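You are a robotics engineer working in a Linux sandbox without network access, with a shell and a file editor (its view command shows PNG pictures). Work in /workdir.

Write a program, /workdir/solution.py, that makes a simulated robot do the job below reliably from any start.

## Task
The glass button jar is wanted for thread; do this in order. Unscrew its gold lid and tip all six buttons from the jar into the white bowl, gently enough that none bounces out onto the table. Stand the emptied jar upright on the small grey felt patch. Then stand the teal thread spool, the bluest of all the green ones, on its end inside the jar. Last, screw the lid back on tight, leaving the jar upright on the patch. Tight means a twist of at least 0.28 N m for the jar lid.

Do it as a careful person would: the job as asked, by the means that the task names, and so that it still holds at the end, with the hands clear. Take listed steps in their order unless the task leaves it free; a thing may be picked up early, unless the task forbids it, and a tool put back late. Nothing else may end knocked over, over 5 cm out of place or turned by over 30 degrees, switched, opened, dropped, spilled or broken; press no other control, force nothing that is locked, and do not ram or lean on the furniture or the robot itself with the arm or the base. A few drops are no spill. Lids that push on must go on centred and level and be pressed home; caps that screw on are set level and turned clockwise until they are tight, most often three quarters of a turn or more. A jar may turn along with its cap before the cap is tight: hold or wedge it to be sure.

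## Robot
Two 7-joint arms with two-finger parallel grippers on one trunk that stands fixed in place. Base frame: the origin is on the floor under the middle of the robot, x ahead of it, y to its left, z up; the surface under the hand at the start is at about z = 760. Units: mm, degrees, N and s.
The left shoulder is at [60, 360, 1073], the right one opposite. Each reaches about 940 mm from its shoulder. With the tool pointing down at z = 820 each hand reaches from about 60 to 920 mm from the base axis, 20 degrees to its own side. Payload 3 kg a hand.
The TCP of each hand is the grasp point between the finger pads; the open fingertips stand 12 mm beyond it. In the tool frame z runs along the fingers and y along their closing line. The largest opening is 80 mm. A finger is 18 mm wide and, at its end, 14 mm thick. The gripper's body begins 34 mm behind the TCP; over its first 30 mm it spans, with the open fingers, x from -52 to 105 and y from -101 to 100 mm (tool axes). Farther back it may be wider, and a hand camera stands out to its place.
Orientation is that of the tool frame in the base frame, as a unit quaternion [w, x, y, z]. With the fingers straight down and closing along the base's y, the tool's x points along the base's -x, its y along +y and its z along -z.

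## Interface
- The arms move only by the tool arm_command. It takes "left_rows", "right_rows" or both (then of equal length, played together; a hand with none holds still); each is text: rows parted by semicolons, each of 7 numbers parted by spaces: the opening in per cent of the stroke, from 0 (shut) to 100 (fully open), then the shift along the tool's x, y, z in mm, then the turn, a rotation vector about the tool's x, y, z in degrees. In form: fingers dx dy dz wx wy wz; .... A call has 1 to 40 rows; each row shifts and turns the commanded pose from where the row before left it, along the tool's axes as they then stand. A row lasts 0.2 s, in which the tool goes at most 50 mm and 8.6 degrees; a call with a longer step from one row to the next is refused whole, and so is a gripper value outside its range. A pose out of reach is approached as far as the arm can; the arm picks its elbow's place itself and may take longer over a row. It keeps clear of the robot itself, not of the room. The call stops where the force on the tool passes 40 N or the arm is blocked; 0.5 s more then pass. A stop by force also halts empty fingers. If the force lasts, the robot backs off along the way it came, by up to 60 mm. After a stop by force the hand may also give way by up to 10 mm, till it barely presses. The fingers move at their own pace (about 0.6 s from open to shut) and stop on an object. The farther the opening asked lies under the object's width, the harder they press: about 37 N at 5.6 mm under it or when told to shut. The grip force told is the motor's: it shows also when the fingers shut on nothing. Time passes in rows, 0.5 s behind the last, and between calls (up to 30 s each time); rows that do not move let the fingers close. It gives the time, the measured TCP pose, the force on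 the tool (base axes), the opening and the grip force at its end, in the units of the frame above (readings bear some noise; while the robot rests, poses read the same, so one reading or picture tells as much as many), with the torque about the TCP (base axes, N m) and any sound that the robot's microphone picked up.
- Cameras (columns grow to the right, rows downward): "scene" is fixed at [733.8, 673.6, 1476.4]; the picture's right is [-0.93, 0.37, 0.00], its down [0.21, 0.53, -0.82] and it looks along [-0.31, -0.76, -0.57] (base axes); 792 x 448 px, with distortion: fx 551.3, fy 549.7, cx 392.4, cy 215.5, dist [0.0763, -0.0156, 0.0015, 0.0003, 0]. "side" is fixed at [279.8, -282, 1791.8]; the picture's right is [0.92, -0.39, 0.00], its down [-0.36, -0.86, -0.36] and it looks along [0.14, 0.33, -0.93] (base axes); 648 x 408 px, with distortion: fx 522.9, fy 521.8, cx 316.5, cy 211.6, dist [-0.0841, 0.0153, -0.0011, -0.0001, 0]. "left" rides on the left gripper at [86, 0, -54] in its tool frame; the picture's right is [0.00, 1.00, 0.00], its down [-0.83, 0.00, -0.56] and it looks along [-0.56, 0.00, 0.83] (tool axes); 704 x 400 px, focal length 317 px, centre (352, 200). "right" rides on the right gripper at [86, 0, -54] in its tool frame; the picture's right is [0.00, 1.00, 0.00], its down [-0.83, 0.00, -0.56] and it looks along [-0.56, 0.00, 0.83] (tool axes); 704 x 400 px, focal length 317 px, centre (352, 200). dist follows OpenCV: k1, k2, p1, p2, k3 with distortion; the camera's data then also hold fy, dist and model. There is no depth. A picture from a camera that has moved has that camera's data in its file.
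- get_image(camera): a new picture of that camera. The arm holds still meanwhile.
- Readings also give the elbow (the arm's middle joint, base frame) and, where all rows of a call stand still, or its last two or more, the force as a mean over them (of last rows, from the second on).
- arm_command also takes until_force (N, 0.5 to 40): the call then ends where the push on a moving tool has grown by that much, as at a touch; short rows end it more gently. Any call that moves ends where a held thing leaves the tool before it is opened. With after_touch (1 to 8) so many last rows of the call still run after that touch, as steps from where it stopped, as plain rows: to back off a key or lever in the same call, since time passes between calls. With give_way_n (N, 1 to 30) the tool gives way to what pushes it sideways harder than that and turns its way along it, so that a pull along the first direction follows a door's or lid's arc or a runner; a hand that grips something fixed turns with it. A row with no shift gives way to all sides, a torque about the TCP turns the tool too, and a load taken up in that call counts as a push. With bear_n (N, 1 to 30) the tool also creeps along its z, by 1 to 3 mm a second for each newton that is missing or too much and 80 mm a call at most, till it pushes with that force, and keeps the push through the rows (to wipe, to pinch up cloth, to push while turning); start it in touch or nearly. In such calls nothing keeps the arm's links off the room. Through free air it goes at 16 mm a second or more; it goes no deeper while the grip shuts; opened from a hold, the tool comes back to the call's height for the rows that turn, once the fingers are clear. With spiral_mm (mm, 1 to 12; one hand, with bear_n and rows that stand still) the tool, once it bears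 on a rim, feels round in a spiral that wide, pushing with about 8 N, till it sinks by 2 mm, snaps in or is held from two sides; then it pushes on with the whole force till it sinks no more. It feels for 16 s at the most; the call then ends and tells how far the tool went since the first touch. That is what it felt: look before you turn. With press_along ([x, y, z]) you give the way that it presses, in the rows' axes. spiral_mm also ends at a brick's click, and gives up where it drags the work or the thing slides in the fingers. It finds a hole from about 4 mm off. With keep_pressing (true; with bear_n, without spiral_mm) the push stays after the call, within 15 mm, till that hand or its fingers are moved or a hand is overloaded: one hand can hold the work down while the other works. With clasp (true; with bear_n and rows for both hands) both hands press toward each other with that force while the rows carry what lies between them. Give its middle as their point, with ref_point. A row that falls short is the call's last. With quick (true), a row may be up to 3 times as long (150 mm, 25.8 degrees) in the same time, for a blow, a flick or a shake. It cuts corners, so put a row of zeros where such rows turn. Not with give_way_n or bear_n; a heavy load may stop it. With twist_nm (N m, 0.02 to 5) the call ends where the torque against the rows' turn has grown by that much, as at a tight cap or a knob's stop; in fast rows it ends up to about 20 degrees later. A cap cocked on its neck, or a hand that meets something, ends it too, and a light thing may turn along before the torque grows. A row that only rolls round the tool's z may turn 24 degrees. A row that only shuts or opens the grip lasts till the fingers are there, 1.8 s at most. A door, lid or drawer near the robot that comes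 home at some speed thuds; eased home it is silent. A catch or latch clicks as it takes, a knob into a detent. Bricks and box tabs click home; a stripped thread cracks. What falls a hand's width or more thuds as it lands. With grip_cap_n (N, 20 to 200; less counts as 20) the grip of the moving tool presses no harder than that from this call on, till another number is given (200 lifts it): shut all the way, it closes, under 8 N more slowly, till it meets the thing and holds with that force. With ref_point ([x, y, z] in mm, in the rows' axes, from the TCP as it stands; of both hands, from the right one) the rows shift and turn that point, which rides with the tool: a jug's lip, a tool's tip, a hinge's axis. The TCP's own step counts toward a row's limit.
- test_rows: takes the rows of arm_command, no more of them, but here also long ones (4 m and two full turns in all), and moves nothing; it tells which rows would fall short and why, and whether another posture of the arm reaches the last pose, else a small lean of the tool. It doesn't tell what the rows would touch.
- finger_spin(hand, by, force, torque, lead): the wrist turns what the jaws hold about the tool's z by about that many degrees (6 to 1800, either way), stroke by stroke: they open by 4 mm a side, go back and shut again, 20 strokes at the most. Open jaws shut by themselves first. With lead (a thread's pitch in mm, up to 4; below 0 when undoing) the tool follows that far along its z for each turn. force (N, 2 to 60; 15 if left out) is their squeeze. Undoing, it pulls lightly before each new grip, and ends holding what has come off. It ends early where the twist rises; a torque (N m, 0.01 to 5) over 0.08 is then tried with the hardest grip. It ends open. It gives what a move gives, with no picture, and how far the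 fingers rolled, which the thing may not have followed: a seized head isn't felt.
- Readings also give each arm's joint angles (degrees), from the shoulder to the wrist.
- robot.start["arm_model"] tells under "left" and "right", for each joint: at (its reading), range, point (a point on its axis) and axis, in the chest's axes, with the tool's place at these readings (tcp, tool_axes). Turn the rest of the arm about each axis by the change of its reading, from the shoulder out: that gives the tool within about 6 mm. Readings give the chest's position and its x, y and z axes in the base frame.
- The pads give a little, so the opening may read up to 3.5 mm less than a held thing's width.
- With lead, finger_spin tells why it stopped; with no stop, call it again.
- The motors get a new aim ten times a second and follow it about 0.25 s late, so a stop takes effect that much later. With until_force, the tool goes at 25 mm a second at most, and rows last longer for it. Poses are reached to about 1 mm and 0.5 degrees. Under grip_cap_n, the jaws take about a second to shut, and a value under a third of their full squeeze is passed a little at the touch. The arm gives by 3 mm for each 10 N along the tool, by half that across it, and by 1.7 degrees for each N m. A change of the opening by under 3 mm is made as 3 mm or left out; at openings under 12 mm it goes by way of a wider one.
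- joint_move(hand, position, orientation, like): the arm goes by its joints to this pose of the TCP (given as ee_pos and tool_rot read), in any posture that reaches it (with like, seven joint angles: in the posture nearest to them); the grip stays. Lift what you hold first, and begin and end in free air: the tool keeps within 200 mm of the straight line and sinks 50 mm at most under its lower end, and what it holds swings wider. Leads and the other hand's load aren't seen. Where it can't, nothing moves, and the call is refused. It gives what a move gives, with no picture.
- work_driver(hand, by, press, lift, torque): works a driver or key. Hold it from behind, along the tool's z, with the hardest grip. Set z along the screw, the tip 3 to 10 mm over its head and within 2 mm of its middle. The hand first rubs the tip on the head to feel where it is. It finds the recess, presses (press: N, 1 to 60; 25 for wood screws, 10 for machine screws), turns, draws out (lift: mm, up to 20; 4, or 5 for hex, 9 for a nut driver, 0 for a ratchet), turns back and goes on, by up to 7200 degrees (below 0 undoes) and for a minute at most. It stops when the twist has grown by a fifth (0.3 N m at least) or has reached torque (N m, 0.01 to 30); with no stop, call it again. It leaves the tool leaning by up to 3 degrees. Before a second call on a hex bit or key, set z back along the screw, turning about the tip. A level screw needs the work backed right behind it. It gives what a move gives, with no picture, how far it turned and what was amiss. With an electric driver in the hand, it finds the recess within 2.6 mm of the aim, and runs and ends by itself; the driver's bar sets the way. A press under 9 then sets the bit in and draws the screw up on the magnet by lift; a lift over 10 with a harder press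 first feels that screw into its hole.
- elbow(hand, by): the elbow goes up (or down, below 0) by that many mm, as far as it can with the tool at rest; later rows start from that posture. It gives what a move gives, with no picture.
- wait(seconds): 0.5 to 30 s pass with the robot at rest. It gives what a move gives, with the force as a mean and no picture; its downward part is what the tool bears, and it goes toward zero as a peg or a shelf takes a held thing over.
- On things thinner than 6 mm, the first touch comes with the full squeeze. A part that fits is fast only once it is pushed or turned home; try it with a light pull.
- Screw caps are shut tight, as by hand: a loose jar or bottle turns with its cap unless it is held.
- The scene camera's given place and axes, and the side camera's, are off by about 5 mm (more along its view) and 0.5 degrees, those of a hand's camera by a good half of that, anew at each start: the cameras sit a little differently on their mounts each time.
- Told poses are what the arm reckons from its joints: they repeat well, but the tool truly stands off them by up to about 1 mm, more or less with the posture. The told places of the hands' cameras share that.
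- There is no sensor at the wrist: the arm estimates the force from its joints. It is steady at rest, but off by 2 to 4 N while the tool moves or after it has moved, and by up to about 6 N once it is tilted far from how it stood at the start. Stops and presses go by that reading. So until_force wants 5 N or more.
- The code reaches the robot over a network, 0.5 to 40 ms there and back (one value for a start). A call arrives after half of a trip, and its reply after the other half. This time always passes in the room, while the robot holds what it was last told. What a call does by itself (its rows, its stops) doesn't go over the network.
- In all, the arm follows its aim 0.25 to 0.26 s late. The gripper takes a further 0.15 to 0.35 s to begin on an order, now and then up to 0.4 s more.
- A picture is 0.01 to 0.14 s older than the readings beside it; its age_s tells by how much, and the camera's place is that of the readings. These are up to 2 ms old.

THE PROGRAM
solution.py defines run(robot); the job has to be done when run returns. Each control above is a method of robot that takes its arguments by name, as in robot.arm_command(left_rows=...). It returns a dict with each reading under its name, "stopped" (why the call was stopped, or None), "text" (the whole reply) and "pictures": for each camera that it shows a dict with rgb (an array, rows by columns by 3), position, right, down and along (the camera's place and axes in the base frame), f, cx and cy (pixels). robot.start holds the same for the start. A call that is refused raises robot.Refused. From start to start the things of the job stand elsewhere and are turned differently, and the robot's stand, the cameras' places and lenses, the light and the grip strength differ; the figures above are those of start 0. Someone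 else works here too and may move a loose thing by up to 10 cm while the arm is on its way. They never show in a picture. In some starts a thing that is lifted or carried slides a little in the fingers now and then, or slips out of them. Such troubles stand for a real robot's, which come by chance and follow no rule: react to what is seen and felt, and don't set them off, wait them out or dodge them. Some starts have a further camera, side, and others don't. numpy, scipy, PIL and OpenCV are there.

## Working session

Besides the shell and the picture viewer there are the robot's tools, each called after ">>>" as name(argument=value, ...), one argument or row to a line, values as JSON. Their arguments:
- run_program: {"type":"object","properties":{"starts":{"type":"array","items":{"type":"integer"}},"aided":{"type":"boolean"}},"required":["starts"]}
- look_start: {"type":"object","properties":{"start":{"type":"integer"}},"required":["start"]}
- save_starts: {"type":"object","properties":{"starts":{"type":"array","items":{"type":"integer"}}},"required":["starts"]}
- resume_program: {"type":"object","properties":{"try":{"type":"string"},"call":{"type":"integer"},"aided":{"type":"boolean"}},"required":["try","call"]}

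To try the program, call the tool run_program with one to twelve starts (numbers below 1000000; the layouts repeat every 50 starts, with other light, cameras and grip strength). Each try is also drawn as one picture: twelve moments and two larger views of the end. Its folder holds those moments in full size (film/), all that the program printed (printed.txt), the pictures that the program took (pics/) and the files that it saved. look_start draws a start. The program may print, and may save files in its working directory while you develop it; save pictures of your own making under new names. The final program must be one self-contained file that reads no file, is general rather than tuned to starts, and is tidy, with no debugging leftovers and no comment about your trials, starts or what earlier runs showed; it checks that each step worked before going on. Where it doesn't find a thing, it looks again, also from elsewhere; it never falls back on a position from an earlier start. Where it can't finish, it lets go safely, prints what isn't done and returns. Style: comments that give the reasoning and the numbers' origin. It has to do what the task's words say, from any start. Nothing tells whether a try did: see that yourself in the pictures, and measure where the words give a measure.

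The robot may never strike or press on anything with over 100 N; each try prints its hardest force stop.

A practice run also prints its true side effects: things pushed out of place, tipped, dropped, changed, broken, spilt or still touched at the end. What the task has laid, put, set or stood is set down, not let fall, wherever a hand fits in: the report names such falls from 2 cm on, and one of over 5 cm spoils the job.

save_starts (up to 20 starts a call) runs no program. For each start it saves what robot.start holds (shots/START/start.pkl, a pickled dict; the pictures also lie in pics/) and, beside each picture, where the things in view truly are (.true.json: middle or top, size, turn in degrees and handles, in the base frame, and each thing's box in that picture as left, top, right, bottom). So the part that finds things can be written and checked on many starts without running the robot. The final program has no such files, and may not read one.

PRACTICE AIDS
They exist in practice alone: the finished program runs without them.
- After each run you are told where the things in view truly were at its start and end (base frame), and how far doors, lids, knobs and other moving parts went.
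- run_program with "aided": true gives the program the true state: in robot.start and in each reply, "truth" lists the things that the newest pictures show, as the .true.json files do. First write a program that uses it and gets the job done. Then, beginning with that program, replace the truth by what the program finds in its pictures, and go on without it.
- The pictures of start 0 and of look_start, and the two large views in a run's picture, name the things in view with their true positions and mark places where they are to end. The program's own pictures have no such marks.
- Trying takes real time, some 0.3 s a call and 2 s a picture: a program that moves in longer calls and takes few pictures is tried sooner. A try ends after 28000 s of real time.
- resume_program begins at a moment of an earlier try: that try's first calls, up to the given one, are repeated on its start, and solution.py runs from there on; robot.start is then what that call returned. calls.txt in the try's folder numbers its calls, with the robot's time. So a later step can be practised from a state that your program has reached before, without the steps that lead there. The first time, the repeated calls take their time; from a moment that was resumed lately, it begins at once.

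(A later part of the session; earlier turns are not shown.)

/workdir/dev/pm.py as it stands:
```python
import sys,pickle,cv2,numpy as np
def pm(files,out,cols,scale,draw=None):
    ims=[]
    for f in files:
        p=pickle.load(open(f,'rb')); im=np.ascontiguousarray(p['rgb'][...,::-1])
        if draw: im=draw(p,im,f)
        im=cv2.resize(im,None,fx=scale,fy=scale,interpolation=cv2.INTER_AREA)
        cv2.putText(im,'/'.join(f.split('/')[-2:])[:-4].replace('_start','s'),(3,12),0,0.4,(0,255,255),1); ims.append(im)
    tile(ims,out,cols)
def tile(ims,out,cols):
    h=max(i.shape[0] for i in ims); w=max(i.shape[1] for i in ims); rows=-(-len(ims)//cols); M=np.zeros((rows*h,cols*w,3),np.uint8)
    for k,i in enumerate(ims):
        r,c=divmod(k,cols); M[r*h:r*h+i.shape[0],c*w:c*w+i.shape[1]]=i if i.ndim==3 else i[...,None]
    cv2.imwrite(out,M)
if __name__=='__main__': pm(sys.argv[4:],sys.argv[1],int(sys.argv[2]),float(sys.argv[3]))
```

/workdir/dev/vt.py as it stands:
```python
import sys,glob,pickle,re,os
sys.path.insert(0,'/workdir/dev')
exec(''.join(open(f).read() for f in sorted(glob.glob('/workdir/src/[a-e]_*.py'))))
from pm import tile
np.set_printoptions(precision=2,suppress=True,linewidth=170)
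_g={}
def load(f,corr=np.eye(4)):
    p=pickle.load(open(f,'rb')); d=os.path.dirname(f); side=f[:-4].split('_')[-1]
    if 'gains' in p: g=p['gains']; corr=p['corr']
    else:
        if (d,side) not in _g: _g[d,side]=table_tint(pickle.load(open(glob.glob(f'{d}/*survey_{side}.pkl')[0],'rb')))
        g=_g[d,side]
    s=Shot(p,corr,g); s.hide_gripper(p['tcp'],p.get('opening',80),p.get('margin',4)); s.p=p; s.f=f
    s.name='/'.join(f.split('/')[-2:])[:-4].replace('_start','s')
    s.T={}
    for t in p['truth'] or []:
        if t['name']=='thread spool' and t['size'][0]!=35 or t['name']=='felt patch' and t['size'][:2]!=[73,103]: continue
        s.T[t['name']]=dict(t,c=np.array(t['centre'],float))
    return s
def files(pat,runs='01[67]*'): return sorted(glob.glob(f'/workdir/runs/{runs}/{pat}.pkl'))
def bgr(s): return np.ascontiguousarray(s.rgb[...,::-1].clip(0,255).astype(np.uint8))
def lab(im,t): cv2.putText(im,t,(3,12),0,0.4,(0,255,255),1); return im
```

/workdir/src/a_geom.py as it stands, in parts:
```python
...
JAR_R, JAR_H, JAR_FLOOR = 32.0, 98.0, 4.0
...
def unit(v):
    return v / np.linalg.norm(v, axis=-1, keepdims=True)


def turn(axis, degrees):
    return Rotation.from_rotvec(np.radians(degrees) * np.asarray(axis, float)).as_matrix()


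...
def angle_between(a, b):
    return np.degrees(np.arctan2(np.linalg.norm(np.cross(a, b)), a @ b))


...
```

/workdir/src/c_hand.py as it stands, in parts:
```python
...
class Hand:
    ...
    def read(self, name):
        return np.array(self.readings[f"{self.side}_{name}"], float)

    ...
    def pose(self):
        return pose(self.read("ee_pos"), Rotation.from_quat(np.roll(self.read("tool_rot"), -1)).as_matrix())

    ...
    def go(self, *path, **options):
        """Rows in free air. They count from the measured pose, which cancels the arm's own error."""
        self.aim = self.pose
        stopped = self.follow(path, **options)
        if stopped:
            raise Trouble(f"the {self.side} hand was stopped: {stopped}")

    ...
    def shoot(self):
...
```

View /tmp/a.png

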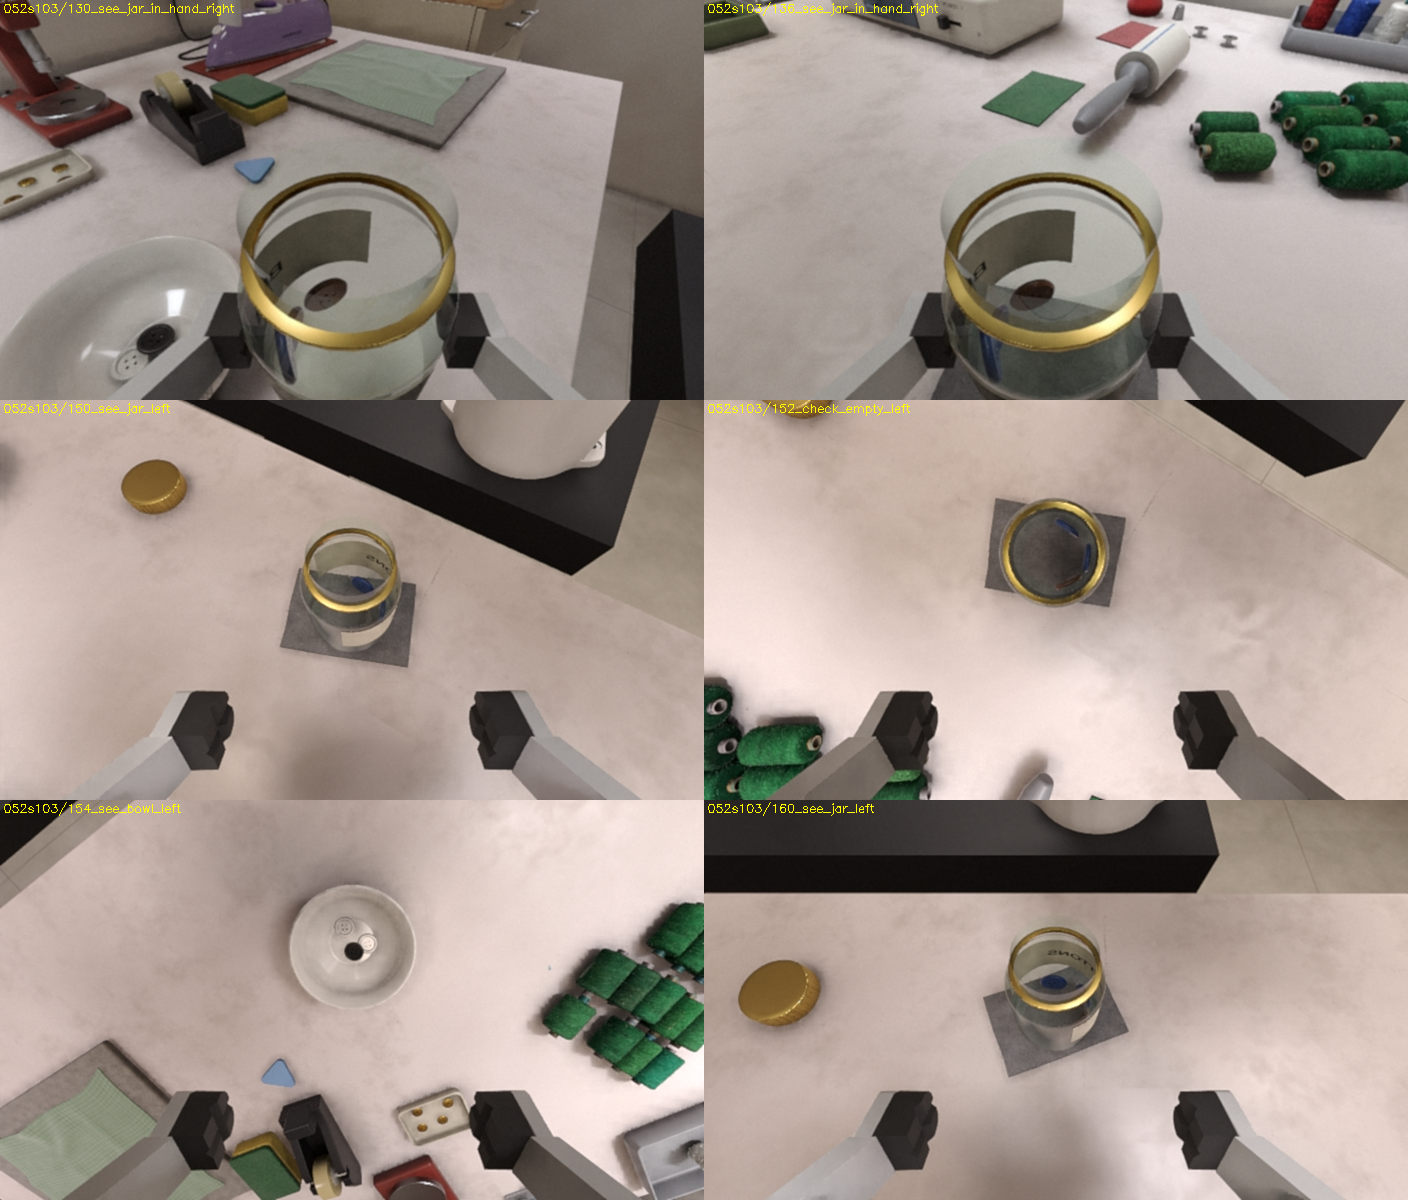

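```bash
cd /workdir && ls runs/052_start103/*.st; cat mk; cat dev/dbg.py | head -120
```

```text
runs/052_start103/state_0_survey.st
runs/052_start103/state_113_pour.st
runs/052_start103/state_130_check_empty.st
runs/052_start103/state_154_spool_to_jar.st
runs/052_start103/state_231_close_jar.st
runs/052_start103/state_315_jar_to_felt.st
runs/052_start103/state_60_open_jar.st
#!/bin/bash
# ./mk            final program;  ./mk d  with debug wrapper;  ./mk d STATEFILE STEP [extra.py]  resume
cd /workdir
python3 - "$@" <<'P'
import sys,glob
s='\n\n'.join(open(f).read().rstrip('\n')+'\n' for f in sorted(glob.glob('src/*.py')))
a=sys.argv[1:]
if a:
    s+=open('dev/dbg.py').read()
    if len(a)>2: s+='\nRESUME=(%r,%r)\n'%('/workdir/'+a[1],a[2])
    if len(a)>3: s+=open(a[3]).read()
    if len(a)==2: s+=open(a[1]).read()
open('solution.py','w').write(s)
compile(s,'solution.py','exec')
P
python3 -m pyflakes solution.py 2>/dev/null | grep -v "imported but\|redefinition" ; wc -l solution.py


# ======== development wrapper (not part of the final program)
import pickle, time, functools, traceback, sys, os
np.set_printoptions(precision=1, suppress=True, linewidth=200)
_real_run = run; J0 = Job
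RESUME = None
EXTRA = None
def run(robot):
    logf = open('log.txt', 'w'); posef = open('poses.txt', 'w'); S = dict(n=0, calls=0, depth=0, t=0.0, truth={}, job=None, stack=[])
    def log(*a):
        print('%4d %6.1f' % (S['calls'], S['t']), '  ' * S['depth'] + ' '.join(str(x) for x in a), file=logf, flush=True)
    globals()['LOG'] = log; globals()['DBG'] = S
    def take_truth(r):
        for t in r.get('truth') or []:
            if t['name'] == 'thread spool' and t['size'][0] != 35 or t['name'] == 'felt patch' and t['size'][:2] != [73, 103]: continue
            S['truth'][t['name']] = t
    take_truth(robot.start)
    class P:
        Refused = robot.Refused
        start = robot.start
        def __getattr__(s, k):
            f = getattr(robot, k)
            def g(**kw):
                S['calls'] += 1
                if k == 'joint_move' and S['job'] is not None:
                    h = getattr(S['job'], kw['hand']); qs = np.linspace(h.q, np.radians(kw['like']), 12)
                    a, ra = h.arm.balls(qs); b, rb = h.other.arm.balls(h.other.q)
                    G = np.linalg.norm(a[:, :, None] - b, axis=-1) - ra[:, None] - rb
                    i = np.unravel_index(G.argmin(), G.shape); S['jm'] = 'gap %.0f (start %.0f end %.0f) links %d %d' % (G.min(), G[0].min(), G[-1].min(), LINK[i[1]], LINK[i[2]])
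                    jm = (kw['hand'], h.q, np.radians(kw['like']), h.other.q)
                    S.setdefault('jms', []).append([jm, False]); pickle.dump(S['jms'], open('jms.pk', 'wb'))
                try: r = f(**kw)
                except robot.Refused as e:
                    S['calls'] -= 1; log('REFUSED', k, str(e)[:200], S.get('jm'))
                    if k == 'joint_move': S['jms'].pop(); pickle.dump(S['jms'], open('jms.pk', 'wb'))
                    raise
                S['t'] = r.get('t', S['t']); S['last'] = r
                if 'left_ee_pos' in r and k != 'test_rows': print(S['calls'], k[:5], *[f"{h[0].upper()} {r[h + '_ee_pos']} o{r[h + '_opening']} F{r[h + '_force']} M{r[h + '_moment']} q{[round(x) for x in r[h + '_joint angles']]}".replace(', ', ',') for h in ('left', 'right')], file=posef, flush=True)
                if k == 'get_image': take_truth(r)
                if k == 'test_rows':
                    if 'fall short' in r['text']: log('test_rows:', r['text'][:160].replace('\n', ' '))
                elif r.get('stopped'): log('STOP', k, str(r['stopped'])[:150], 'F', r['left_force'], r['right_force'])
                for line in r['text'].split('\n'):
                    if k != 'test_rows' and any(w in line for w in ('sound', 'heard', 'out of reach', 'thud', 'click')): log('TEXT', line[:160])
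                return r
            return g
    def short(v):
        if isinstance(v, np.ndarray):
            if v.shape == (4, 4): return 'T%s z%s' % (v[:3, 3], (v[:3, 2] * 100).round().astype(int))
            return str(v) if v.size < 8 else 'arr'
        if isinstance(v, Hand): return v.side
        if isinstance(v, (float, np.floating)): return '%.2f' % v
        if isinstance(v, (list, tuple)): return '[%d]' % len(v) if len(v) > 3 else '(' + ','.join(short(x) for x in v) + ')'
        if isinstance(v, (int, str, bool, np.integer, np.bool_)) or v is None: return str(v)
        return '.'
    def err(name, p):
        t = S['truth'].get(name)
        return '' if t is None or p is None else 'err %s' % (np.array(p[:2]) - t['centre'][:2])
    def trace(owner, name, brief=False):
        f = getattr(owner, name) if not isinstance(owner, dict) else owner[name]
        @functools.wraps(f)
        def g(*a, **k):
            if owner is J0: S['job'] = a[0]
            who = (a[0].side + '.') if owner is Hand else ''
            args = ' '.join(short(x) for x in a[1:])
            if not brief: log(who + name, args); S['depth'] += 1; S['stack'].append(name)
            if owner is J0 and not S['stack'][:-1] and name != 'let_go' and not brief:
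                j = a[0]; rb = j.left.robot; j.left.robot = j.right.robot = None; sh = j.__dict__.pop('shot', None)
                pics = j.left.readings.pop('pictures', None)
                try: pickle.dump(state_of(j), open('state_%d_%s.st' % (S['calls'], name), 'wb'))
                finally: j.left.robot = j.right.robot = rb; j.shot = sh
            t0 = time.process_time()
            try: r = f(*a, **k)
            except Trouble as e:
                log('!!', name, e); raise
            finally:
                if not brief: S['depth'] -= 1; S['stack'].pop()
            dt = time.process_time() - t0
            extra = ''
            if name in ('see_jar', 'see_bowl', 'see_felt', 'see_lid', 'see_spool'):
                j = a[0]; key = name[4:]; p = getattr(j, key); p = p[:3, 3] if p.ndim == 2 else p
                extra = '%s %s' % (p, err(dict(jar='button jar', bowl='damping bowl', felt='felt patch', lid='jar lid', spool='thread spool')[key], p))
            if name == 'calibrate': extra = short(a[1].correction)
            if name == 'fingers': extra = 'opening %.1f' % a[0].read('opening')
            if name == 'feel': extra = short(a[0].pose)
            if brief or r is not None or extra: log((who + name + ' ' + args) if brief else '<' + name, '->', short(r), extra, 'cpu %.1f' % dt if dt > 1 and brief else '')
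            return r
        if isinstance(owner, dict): owner[name] = g
        else: setattr(owner, name, g)
    def state_of(j):
        d = {k: tuple(v._replace(holder=None)) if isinstance(v, Hold) else v for k, v in j.__dict__.items() if k not in ('left', 'right', 'world', 'robot', 'worker', 'holder')}
        hands = {h.side: {k: v for k, v in h.__dict__.items() if k not in ('robot', 'other', 'world', 'readings', 'arm')} for h in (j.left, j.right)}
        return d, hands, j.world.__dict__, dict(arm_model=robot.start.get('arm_model'), **{'chest position': robot.start.get('chest position')})
    for name, f in list(Job.__dict__.items()):
        if callable(f) and name not in QUIET and not name.startswith('__'): trace(Job, name, name in BRIEF)
    for name in ('rank', 'fingers', 'feel', 'try_travel'): trace(Hand, name, True)
    for name in GLOBALS:
        if name in globals(): trace(globals(), name, True)
    shoot = Hand.shoot
    def shoot2(h):
        s = shoot(h); r = S['last']; p = dict(r['pictures'][h.side])
        p.update(truth=r.get('truth'), tcp=h.pose, other=h.other.pose, other_opening=float(h.other.read('opening')), gains=h.gains, corr=np.eye(4) if h.correction is None else h.correction, opening=float(h.read('opening')), margin=4 if h.correction is None else 2, held=h.held, other_held=h.other.held)
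        name = '%03d_%s_%s.pkl' % (S['calls'], [x for x in S['stack'] if x not in ('locate',)][-1] if S['stack'] else 'x', h.side)
        pickle.dump(p, open(name, 'wb')); log('shot', name); return s
    Hand.shoot = shoot2
    proxy = P()
    try:
        if RESUME:
            d, hands, world, start = pickle.load(open(RESUME[0], 'rb'))
            S['calls'] = int(os.path.basename(RESUME[0]).split('_')[1])
            first = pickle.load(open('/workdir/dev/pics0.pkl', 'rb'))
            P.start = dict(robot.start, **{k: v for k, v in start.items() if v is not None}, pictures=first)
            robot.start.update({k: v for k, v in start.items() if v is not None})
            job = Job(proxy); job.__dict__.update(d); job.world.__dict__.update(world); job.hold = job.hold and Hold(*job.hold)
            for h in (job.left, job.right): h.__dict__.update(hands[h.side])
            if EXTRA: return EXTRA(job, proxy)
            work(job, proxy, RESUME[1])
        else: _real_run(proxy)
    except Exception:
```

```bash
cd /workdir && cat src/c_hand.py
```

```text
# ---------------------------------------------------------------- one hand

def closeness(gap, margin):
    """Cost of coming nearer than margin: 0 outside it and 1 at contact."""
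    return (1 - gap / margin).clip(0, 2.5) ** 2


class Hand:
    """Plans and makes the moves of one arm, and takes its pictures."""

    def __init__(self, robot, side, readings, world):
        self.robot, self.side, self.readings, self.world = robot, side, readings, world
        self.arm = Arm(robot.start, side)
        self.other = None
        out = np.sign(self.arm.shoulder[1])   # out of the way is high up and outside the shoulder
        self.rest_pose = pose((300, 500 * out, 1150), tool(20 * out, -25))
        self.cargo = None          # name of what is held,
        self.width = 0.0           # its width between the fingers,
        self.held = np.eye(4)      # its pose in the tool frame
        self.load = NO_LOAD        # and the balls that cover it
        self.grip = 100.0
        self.aim = self.pose   # rows count from the commanded pose, so it is tracked here
        self.mount = np.linalg.inv(self.pose) @ told_pose(robot.start["pictures"][side])
        self.correction = None   # the camera's true place in its told frame, once measured
        self.gains = None

    def read(self, name):
        return np.array(self.readings[f"{self.side}_{name}"], float)

    @property
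    def pose(self):
        return pose(self.read("ee_pos"), Rotation.from_quat(np.roll(self.read("tool_rot"), -1)).as_matrix())

    @property
    def q(self):
        return np.radians(self.read("joint angles"))

    def holds(self, width):
        """Whether the shut fingers rest on something this wide; pads give by up to 3.5 mm."""
        return width - 5 < self.read("opening") < width + 2.5

    # ---- planning

    def strain(self, way, skip=(), other_q=None, paired=False, load=None):
        """Cost of each of n sequences of postures; infinite where one collides or meets a limit.

        With paired, the two grippers may come close: the caller has laid them out to fit.
        """
        centres, radii = self.arm.balls(way, self.load if load is None else load)
        link = np.append(LINK, np.full(len(radii) - len(LINK), 7))
        things, height = self.world.things_gap(centres, skip), centres[..., 2] - TABLE
        things[..., BULK] -= 6           # the corners of the gripper's body stand out of its balls
        height[..., len(LINK):] += 5     # a load may rest on the table
        gap = np.minimum(things, height)
        gap[..., link == 0] = np.inf
        others, other_radii = self.other.arm.balls(self.other.q if other_q is None else other_q,
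                                                   self.other.load)
        between = (cdist(centres.reshape(-1, 3), others) - other_radii).reshape(gap.shape + (-1,))
        if paired:
            between[..., link == 7, np.argmax(LINK == 7):] = np.inf
        # joint_move refuses to bring the two forearms nearer than about 70 mm.
        forearms = between[..., (link > 2) & (link < 7), :][..., np.flatnonzero((LINK > 2) & (LINK < 7))].min((1, 2, 3))
        # The robot keeps its arms clear of its own body; 20 mm more stay out of that rule's way.
        own = np.linalg.norm(centres[..., link >= 6, None, :] - centres[..., None, link <= 3, :], axis=-1)
        gap[..., link >= 6] = np.minimum(gap[..., link >= 6], (own - radii[link <= 3]).min(-1) - 20)
        gap = np.minimum(gap, between.min(-1) - 5).min(1) - radii
        # The clutter map overstates what is there, so it makes a way dear but not impossible. Only
        # the fingers and small loads, which the caller places with more care, come close to it cheaply.
        clutter = self.world.clutter_gap(centres).min(1) - radii
        bulky = np.append(BULK, np.arange(len(LINK), len(link)) if self.cargo == "jar" else BULK[:0])
        bulk = np.minimum(clutter, things.min(1) - radii - 4)[:, bulky]
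        clutter = clutter[:, link > 1]
        room = self.arm.room(way).min(1)
        cost = (4 * closeness(room, 25) + 12 * closeness(forearms - 60, 45) + 0.5 * closeness(gap, 40).sum(1)
                + 0.7 * closeness(clutter, 30).sum(1) + 5 * closeness(bulk, 12).max(1) + (way[..., 2] ** 2).max(1))
        return np.where((room > 3) & (gap.min(1) > 0), cost, np.inf)

    def rank(self, paths, from_here=False, bias=None, **context):
        """The tool paths that the arm can follow, best first, as (cost, index, postures).

        Each starts in the posture that suits it best, or with from_here in the present one.
        """
        paths = [densify([self.pose] * from_here + list(path), 45, 12) for path in paths]
        length = max(map(len, paths), default=0)
        starts = [self.q[None] if from_here else self.arm.postures(path[0]) for path in paths]
        owner = np.repeat(np.arange(len(paths)), [len(s) for s in starts])
        if not len(owner):
            return []
        padded = np.array([path + path[-1:] * (length - len(path)) for path in paths])
        way, miss = self.arm.track(np.concatenate(starts), padded[owner])
        way, owner = way[miss < 8], owner[miss < 8]
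        if not len(owner):
            return []
        judged = way[:, 1:] if from_here else way
        cost = np.concatenate([self.strain(part, **context)
                               for part in np.array_split(judged, 1 + judged[..., 0].size // 2000)])
        cost += 0.15 * abs(way[:, 0] - self.q).sum(1) + 0.1 * abs(np.diff(way, axis=1)).sum((1, 2))
        if bias is not None:
            cost += np.array(bias)[owner]
        best = {}
        for i in np.argsort(cost):
            if np.isfinite(cost[i]):
                best.setdefault(owner[i], (cost[i], owner[i], way[i]))
        return list(best.values())

    def route(self, goal):
        """Postures that lead to goal in straight joint moves: directly, by one detour, or none."""
        def legs(vias, n):
            part = np.linspace(0, 1, n + 1)[1:, None]
            vias = vias[:, None]
            return np.concatenate([self.q + part * (vias - self.q), vias + part * (goal - vias)], 1)[:, cramped * n // 3:]

        # An arm that stands too near a limit or a thing is let off for the first stretch.
        cramped = int(np.isinf(self.strain(self.q[None, None])[0]))
        middle = (self.q + goal) / 2
        n = int(np.degrees(abs(goal - self.q).max()) / 4) + 4
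        ends = self.strain(np.array([[self.q, goal]]))[0]
        direct = self.strain(legs(middle[None], n))[0]
        if direct < min(ends, 10) + 1:
            return [goal]
        for spread in (0.35, 0.7, 1.1):
            vias = middle + spread * RANDOM.normal(size=(50, 7))
            vias[::2, 1] -= spread   # a shoulder drawn back lifts the whole arm
            vias = vias.clip(self.arm.low + 0.15, self.arm.high - 0.15)
            cost = np.concatenate([self.strain(legs(part, n + 10)) for part in np.array_split(vias, 5)])
            cost += 0.15 * (abs(vias - self.q) + abs(goal - vias) - abs(goal - self.q)).sum(1)
            if cost.min() < direct:
                return [vias[cost.argmin()], goal]
            if np.isfinite(direct):
                return [goal]
        return []

    # ---- moving

    def note(self, reply):
        self.readings.update(reply)
        if reply["stopped"]:   # a stop makes the measured poses of both hands the commanded ones
            self.aim, self.other.aim = self.pose, self.other.pose
        return reply["stopped"]

    def try_travel(self, goal, T):
        """Go through free air to T in the posture goal, in hops short enough to keep to the route.

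        Tells whether the arm got there.
        """
        hops = []
        for via in self.route(goal):
            last = hops[-1] if hops else self.q
            hops += list(np.linspace(last, via, int(np.degrees(abs(via - last).max()) / 50) + 2)[1:])
        missed = True
        for q in hops:
            before = self.q, self.pose
            # After a hop that the robot refused, the next one cuts a corner that has to be checked.
            if missed and q is not hops[0] and np.isinf(self.strain(np.linspace(self.q, q, 20)[None, 1:])[0]):
                break
            try:
                stopped, missed = self.hop(q, T if q is hops[-1] else self.arm.tcp(q)), False
            except self.robot.Refused:
                stopped, missed = None, True
            if stopped:
                if "force" in stopped:   # something unseen is there: back off, and go round it from now on
                    self.world.add_clutter(self.arm.balls(self.q)[0][LINK >= 6])
                    self.hop(*before)
                raise Trouble(f"the {self.side} arm was stopped: {stopped}")
        # joint_move keeps the two hands farther apart than they need be; rows can go the last bit.
        if missed and abs(goal - self.q).max() < 1 and self.rank([[T]], from_here=True) and self.can_follow([T]):
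            self.go(T, step=20)
            return True
        return not missed

    def hop(self, q, T):
        stopped = self.note(self.robot.joint_move(
            hand=self.side, position=T[:3, 3].tolist(), like=np.degrees(q).tolist(),
            orientation=np.roll(Rotation.from_matrix(T[:3, :3]).as_quat(), 1).tolist()))
        self.aim = self.pose
        return stopped

    def reach(self, paths, **context):
        """Go to the start of the best of these tool paths, and tell which one it is."""
        for _, index, way in self.rank(paths, **context)[:6]:
            if self.try_travel(way[0], paths[index][0]):
                return index
        raise Trouble(f"the {self.side} arm cannot get there")

    def rows(self, poses):
        steps = [np.linalg.inv(a) @ b for a, b in zip(poses, poses[1:])]
        return "; ".join(" ".join(f"{x:.3f}" for x in (
            self.grip, *s[:3, 3], *Rotation.from_matrix(s[:3, :3]).as_rotvec(degrees=True))) for s in steps)

    def can_follow(self, path):
        """The robot's own verdict on a path; it picks the elbow's place, so it has the last word."""
        poses = densify([self.aim, *path], 60, 15)
        poses = [poses[i] for i in np.unique(np.linspace(0, len(poses) - 1, 41).round().astype(int))]
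        return "fall short" not in self.robot.test_rows(**{f"{self.side}_rows": self.rows(poses)})["text"]

    def follow(self, path, step=30.0, twist=7.0, **options):
        """Run rows from the commanded pose through the path. Gives the reason of a stop, if any."""
        poses = densify([self.aim, *path], step, twist)
        for first in range(0, len(poses) - 1, 40):
            part = poses[first:first + 41]
            reply = self.robot.arm_command(**{f"{self.side}_rows": self.rows(part)}, **options)
            self.aim = part[-1]
            if self.note(reply):
                return reply["stopped"]
            if "out of reach" in reply["text"]:
                self.aim = self.pose
                if np.linalg.norm(self.aim[:3, 3] - part[-1][:3, 3]) > 4:
                    raise Trouble(f"the {self.side} arm fell short")
        return None

    def go(self, *path, **options):
        """Rows in free air. They count from the measured pose, which cancels the arm's own error."""
        self.aim = self.pose
        stopped = self.follow(path, **options)
        if stopped:
            raise Trouble(f"the {self.side} hand was stopped: {stopped}")

    def shift(self, by, **options):
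        self.go(moved(self.pose, by), **options)

    def feel(self, T, step=2.0, force=6.0):
        """Go slowly to T and tell whether something was touched first.

        The force reading wanders by 2 to 4 N in motion, so a touch needs more than that.
        """
        self.aim = self.pose
        return bool(self.follow([T], step=step, until_force=force))

    def fingers(self, opening):
        """Open to so many mm, or shut with 0."""
        self.grip = 100 * opening / 80
        if opening:
            self.cargo, self.load = None, NO_LOAD
        self.follow([self.aim])

    # ---- seeing

    def shoot(self):
        reply = self.robot.get_image(camera=self.side)
        self.readings.update({k: v for k, v in reply.items() if k != "pictures"})
        picture = reply["pictures"][self.side]
        if self.gains is None:   # the first picture is one of the open table
            self.gains = table_tint(picture)
        shot = Shot(picture, np.eye(4) if self.correction is None else self.correction, self.gains)
        shot.hide_gripper(self.pose, self.read("opening"), 4 if self.correction is None else 2)
        return shot

    def hide_load(self, shot):
        if self.cargo:
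            corners = np.vstack([self.load[:, :3] + self.load[:, 3:] * d for d in (X, Y, Z, -X, -Y, -Z)])
            shot.shown[shot.cover(corners @ self.pose[:3, :3].T + self.pose[:3, 3])] = 0

    def view(self, target, distance, heading, slant):
        """Tool pose from which the camera sees target, slant degrees off the vertical.

        The target lies 8 degrees above the picture's middle, away from the fingers.
        """
        sight = turn(Z, heading) @ turn(Y, -slant) @ -Z
        R = tool(heading, slant + 8 - angle_between(self.mount[:3, 2], Z))
        return pose(target - distance * sight - R @ self.mount[:3, 3], R)

    def look(self, target, distance, slants=(0, 15, -15, 30, -30), headings=range(0, 360, 30), avoid=()):
        """Take a picture of target from the handiest of these directions.

        The other arm should not stand in the line of sight, nor the camera at a place in avoid.
        """
        views = [self.view(target, distance, h, s) for h in headings for s in slants]
        places = np.array([(T @ self.mount)[:3, 3] for T in views])
        others, radii = self.other.arm.balls(self.other.q, self.other.load)
        gaps = np.array([(cdist(np.linspace(p, target, 10), others) - radii).min() for p in places])
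        repeats = sum(closeness(np.linalg.norm(places - p, axis=1), distance / 2) for p in avoid)
        self.reach([[T] for T in views], bias=8 * closeness(gaps, 70) + 8 * repeats)
        shot = self.shoot()
        shot.hide_gripper(self.other.pose, self.other.read("opening"), 4)
        self.other.hide_load(shot)
        return shot


RANDOM = np.random.default_rng(0)
```

```bash
cd /workdir && cat > /tmp/t.py <<'E'
exec(open('dev/vt.py').read())
fs=sorted(glob.glob('runs/*/*check_empty_*.pkl')); print(len(fs))
for f in fs:
    p=pickle.load(open(f,'rb')); T=p['truth'] or []
    jar=[t for t in T if t['name']=='button jar']
    if not jar: print(f,'no truth'); continue
    j=np.array(jar[0]['centre'])
    b=[t for t in T if t['name']=='button' and np.hypot(*(np.array(t['centre'][:2])-j[:2]))<40]
    if b: print(f,[(np.round(np.array(t['centre'])-j),t['tilt']) for t in b])
print([t for t in T if t['name']=='button'])
p=pickle.load(open('runs/052_start103/118_see_jar_in_hand_right.pkl','rb'))
for t in p['truth']:
    if t['name']=='button': print(t)
E
python3 /tmp/t.py; sed -n 120,160p dev/dbg.py; sed -n 1,40p src/a_geom.py; sed -n 30,47p src/e_see.py
```

```text
80
runs/045_start56/251_check_empty_left.pkl [(array([  1.,  24., -34.]), 89)]
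runs/052_start103/152_check_empty_left.pkl [(array([ 12.,  19., -34.]), 90), (array([-10.,  22., -34.]), 90), (array([-22.,  -1., -34.]), 90)]
[{'name': 'button', 'centre': [435.0, -329.0, 772.0], 'size': [22.0, 21.0, 4.0], 'yaw': 75.0, 'tilt': 0, 'foot_top_z': [771.0, 774.0]}, {'name': 'button', 'centre': [422.0, -345.0, 769.0], 'size': [22.0, 21.0, 4.0], 'yaw': 74.0, 'tilt': 0, 'foot_top_z': [767.0, 771.0]}, {'name': 'button', 'centre': [403.0, -317.0, 769.0], 'size': [22.0, 21.0, 4.0], 'yaw': 7.0, 'tilt': 180, 'foot_top_z': [767.0, 771.0]}, {'name': 'button', 'centre': [433.0, -324.0, 769.0], 'size': [22.0, 21.0, 4.0], 'yaw': -85.0, 'tilt': 180, 'foot_top_z': [767.0, 771.0]}]
{'name': 'button', 'centre': [268.0, -116.0, 788.0], 'size': [22.0, 21.0, 4.0], 'yaw': 161.0, 'tilt': 0, 'foot_top_z': [786.0, 789.0]}
{'name': 'button', 'centre': [284.0, -134.0, 788.0], 'size': [22.0, 21.0, 4.0], 'yaw': -159.0, 'tilt': 0, 'foot_top_z': [786.0, 789.0]}
{'name': 'button', 'centre': [292.0, -111.0, 788.0], 'size': [22.0, 21.0, 4.0], 'yaw': -119.0, 'tilt': 0, 'foot_top_z': [786.0, 789.0]}
{'name': 'button', 'centre': [271.0, -129.0, 791.0], 'size': [22.0, 21.0, 4.0], 'yaw': -79.0, 'tilt': 0, 'foot_top_z': [789.0, 793.0]}
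{'name': 'button', 'centre': [295.0, -125.0, 791.0], 'size': [22.0, 21.0, 4.0], 'yaw': -39.0, 'tilt': 0, 'foot_top_z': [789.0, 793.0]}
{'name': 'button', 'centre': [279.0, -107.0, 791.0], 'size': [22.0, 21.0, 4.0], 'yaw': 1.0, 'tilt': 0, 'foot_top_z': [789.0, 793.0]}
    except Exception:
        print(traceback.format_exc()[-900:]); log(traceback.format_exc())
QUIET = ('attempt', 'persist', 'on_felt', 'set_jar', 'set_lid', 'set_spool', 'set_bowl', 'level_paths', 'over_mouth', 'into_mouth', 'free_spots', 'jar_in', 'locate')
BRIEF = ('spool_grips',)
GLOBALS = ('find_lid', 'find_ring', 'find_bowl', 'find_felt', 'find_spool', 'camera_correction', 'bluest_green', 'fit_outline')
def work(job, robot, first):
    global Job
    keep = Job
    class Skip:
        def __init__(s, r): s.on = False
        def __getattr__(s, k):
            f = getattr(job, k)
            def g():
                if k == first: s.on = True
                if s.on: return f()
            return g if k in ('survey', 'open_jar', 'pour', 'check_empty', 'jar_to_felt', 'spool_to_jar', 'close_jar') else f
    Job = Skip
    _real_run(robot)
"""Empty the button jar into the bowl, stand it on the felt, put the teal spool in and close it.

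The holder, as a rule the right hand, takes the jar from the side and pours. The worker, the other
hand, deals with the lid and the spool.
Things are found with the two hand cameras and looked at again just before they are touched.
Units are mm, degrees and N; a pose is a 4 x 4 matrix in the base frame.
"""
from collections import namedtuple

import cv2
import numpy as np
from scipy import ndimage
from scipy.optimize import least_squares
from scipy.spatial.distance import cdist
from scipy.spatial.transform import Rotation

# Sizes of the things, as measured on them. Heights on the jar count from its base.
TABLE = 760.0
JAR_R, JAR_H, JAR_FLOOR = 32.0, 98.0, 4.0
RING_R, RING_H = 25.4, 82.0          # centre line of the gold ring that stays on the neck
LID_R, LID_H, LID_TOP = 27.0, 15.0, 101.0
BOWL_R, BOWL_H = 60.0, 51.0
FELT_SIZE, FELT_H = (103.0, 73.0), 3.0
SPOOL_R, SPOOL_L, STUB = 17.5, 49.0, 3.5   # wound body, and the core that stands out at each end
X, Y, Z = np.eye(3)


class Trouble(Exception):
    """A step did not work out; the caller may look again and repeat it."""


# ---------------------------------------------------------------- geometry

def unit(v):
    return v / np.linalg.norm(v, axis=-1, keepdims=True)


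def turn(axis, degrees):
    return Rotation.from_rotvec(np.radians(degrees) * np.asarray(axis, float)).as_matrix()



def circle(radius, z=0.0):
    a = np.linspace(0, 2 * np.pi, 60, endpoint=False)
    return np.column_stack([radius * np.cos(a), radius * np.sin(a), np.full(60, z)])


# Points whose hull is each thing's outline, in its own frame. The lid's origin is the middle of its
# top, the jar's that of its base, the spool's its centre with z along the core.
LID_SHAPE = np.vstack([circle(LID_R), circle(LID_R, -LID_H)])
CAPPED_SHAPE = np.vstack([circle(LID_R), circle(LID_R - 0.5, RING_H - LID_TOP)])
RING_SHAPE = circle(RING_R, RING_H)
JAR_SHAPE = np.vstack([circle(JAR_R + 1), circle(JAR_R + 1, 70), circle(LID_R + 1, LID_TOP + 1)])
SPOOL_SHAPE = np.vstack([circle(SPOOL_R - inset, end * (SPOOL_L / 2 - short))   # edges rounded by 5 mm
                         for end in (-1, 1) for inset, short in ((0, 5), (1.5, 1.5), (5, 0))])
FELT_SHAPE = np.array([(a * FELT_SIZE[0] / 2, b * FELT_SIZE[1] / 2, 0) for a in (-1, 1) for b in (-1, 1)])
```

```bash
cd /workdir && cat > /tmp/x1.py <<'E'

def EXTRA(job, robot):
    h = job.holder
    def show(tag):
        s = h.shoot(); T = DBG['last']['truth']
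        J = h.pose @ h.held
        print(tag, 'tilt %.1f' % angle_between(J[:3, 2], Z))
        for t in T:
            if t['name'] == 'button':
                p = np.linalg.inv(J) @ np.append(t['centre'], 1)
                print('   ', t['centre'], 'in jar r %.0f az %.0f z %.0f' % (np.hypot(*p[:2]), np.degrees(np.arctan2(p[1], p[0])), p[2]), t['tilt'])
        d = np.linalg.inv(J)[:3, :3] @ -Z
        print('  down az %.0f' % np.degrees(np.arctan2(d[1], d[0])))
    show('at resume')
    J = h.pose @ h.held
    lip = (J @ np.append([0, 0, JAR_H], 1))[:3]
    axis = unit(np.cross(Z, J[:3, 2]))
    T0 = h.pose
    for extra in (5, 10, 15, 20, 25):
        T = pose(lip, turn(axis, extra)) @ pose(-lip) @ T0
        try: h.go(T, step=5, twist=1.5)
        except Trouble as e: print(e); break
        show('+%d' % extra)
E
./mk d runs/052_start103/state_130_check_empty.st check_empty /tmp/x1.py
```

```text
2373 solution.py
```

>>> resume_program(
  try="052_start103",
  call=128,
  aided=true,
)

```text
start 103: the program ran to its end; ended at 196 s after 11 calls; force stops 0; side effects: button jar tipped; button jar is still touched; damping bowl is still touched; picture: runs/053_start103/film.png
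truly, at the start (base frame, mm): button jar middle [282.0, -119.0, 809.0], turned 161.0 degrees; damping bowl middle [445.0, -102.0, 786.0], turned 37.0 degrees; button middle [295.0, -124.0, 769.0], turned -39.0 degrees; felt patch middle [356.0, 311.0, 761.0], turned -160.0 degrees; thread spool middle [758.0, 139.0, 778.0], turned 31.0 degrees; snap press lever middle [762.0, -210.0, 1070.0], turned to -0.0 degrees (shut 0.0, open 32.0); press ram middle [822.0, -210.0, 922.0], slid to -0.0 (shut 0.0, open 39.0); sticky tape roll middle [692.0, -283.0, 805.0], turned -8.0 degrees; moss green thread spool middle [568.0, 278.0, 775.0], turned 34.0 degrees; forest green thread spool middle [601.0, 194.0, 775.0], turned 33.0 degrees; forest green thread spool middle [628.0, 208.0, 775.0], turned 33.0 degrees; tape dispenser middle [670.0, -280.0, 787.0], turned -8.0 degrees; forest green thread spool middle [596.0, 295.0, 775.0], turned 33.0 degrees; taped bottle green thread spool middle [609.0, 116.0, 777.0], turned 34.0 degrees; taped bottle green thread spool middle [636.0, 136.0, 777.0], turned 34.0 degrees; taped forest green thread spool middle [654.0, 226.0, 776.0], turned 33.0 degrees
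truly, at the end (base frame, mm): button jar middle [450.0, -100.0, 916.0], turned 82.0 degrees; damping bowl middle [446.0, -107.0, 788.0], turned 45.0 degrees; button middle [462.0, -123.0, 777.0], turned -93.0 degrees; felt patch middle [356.0, 311.0, 761.0], turned -160.0 degrees; thread spool middle [758.0, 139.0, 778.0], turned 31.0 degrees; jar lid middle [339.0, 84.0, 767.0], turned -159.0 degrees; tailors chalk middle [552.0, -269.0, 763.0], turned -70.0 degrees; leaf green thread spool middle [640.0, 69.0, 777.0], turned 33.0 degrees; snap fastener middle [691.0, -143.0, 766.0], turned -90.0 degrees; snap fastener middle [698.0, -101.0, 766.0], turned -90.0 degrees; taped bottle green thread spool middle [609.0, 116.0, 777.0], turned 34.0 degrees; snap tray middle [710.0, -125.0, 767.0], turned -94.0 degrees; snap fastener middle [721.0, -119.0, 766.0], turned -90.0 degrees; snap fastener middle [720.0, -149.0, 766.0], turned -90.0 degrees; tape dispenser middle [670.0, -280.0, 787.0], turned -8.0 degrees; taped bottle green thread spool middle [636.0, 136.0, 777.0], turned 34.0 degrees
truly, parts that move: snap press lever turns from 0 (shut) to 32 (open) degrees: -0 at the start, -0 to -0 on the way, -0 at the end; press ram slides from 0 (shut) to 39 (open) mm: -0 at the start, -0 to -0 on the way, -0 at the end; handwheel turns from 0 (shut) to 360 (open) degrees: -0 at the start, -0 to -0 on the way, -0 at the end; bobbin winder shaft turns from 0 (shut) to 360 (open) degrees: 0 at the start, 0 to 0 on the way, 0 at the end; stitch length dial turns from -60 (shut) to 60 (open) degrees: -20 at the start, -20 to -20 on the way, -20 at the end; bobbin winder lever slides from 0 (shut) to 20 (open) mm: 0 at the start, 0 to 0 on the way, 0 at the end; lint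 roller drum turns from 0 (shut) to 360 (open) degrees: 0 at the start, 0 to 0 on the way, 0 at the end
at resume tilt 149.3
    [419.0, -119.0, 893.0] in jar r 25 az 37 z 56 126
    [406.0, -115.0, 910.0] in jar r 26 az 58 z 36 120
    [436.0, -116.0, 881.0] in jar r 17 az 19 z 75 139
    [424.0, -100.0, 885.0] in jar r 22 az 78 z 70 135
  down az 40
+5 tilt 154.0
    [466.0, -118.0, 775.0] in jar r 48 az 12 z 183 9
  down az 39
+10 tilt 159.6
    [459.0, -120.0, 774.0] in jar r 44 az 14 z 185 8
  down az 40
+15 tilt 164.1
    [459.0, -120.0, 774.0] in jar r 39 az 9 z 189 8
  down az 40
+20 tilt 169.2
    [460.0, -120.0, 774.0] in jar r 33 az -2 z 191 8
  down az 37
+25 tilt 174.3
    [462.0, -123.0, 777.0] in jar r 29 az -18 z 189 7
  down az 41
```

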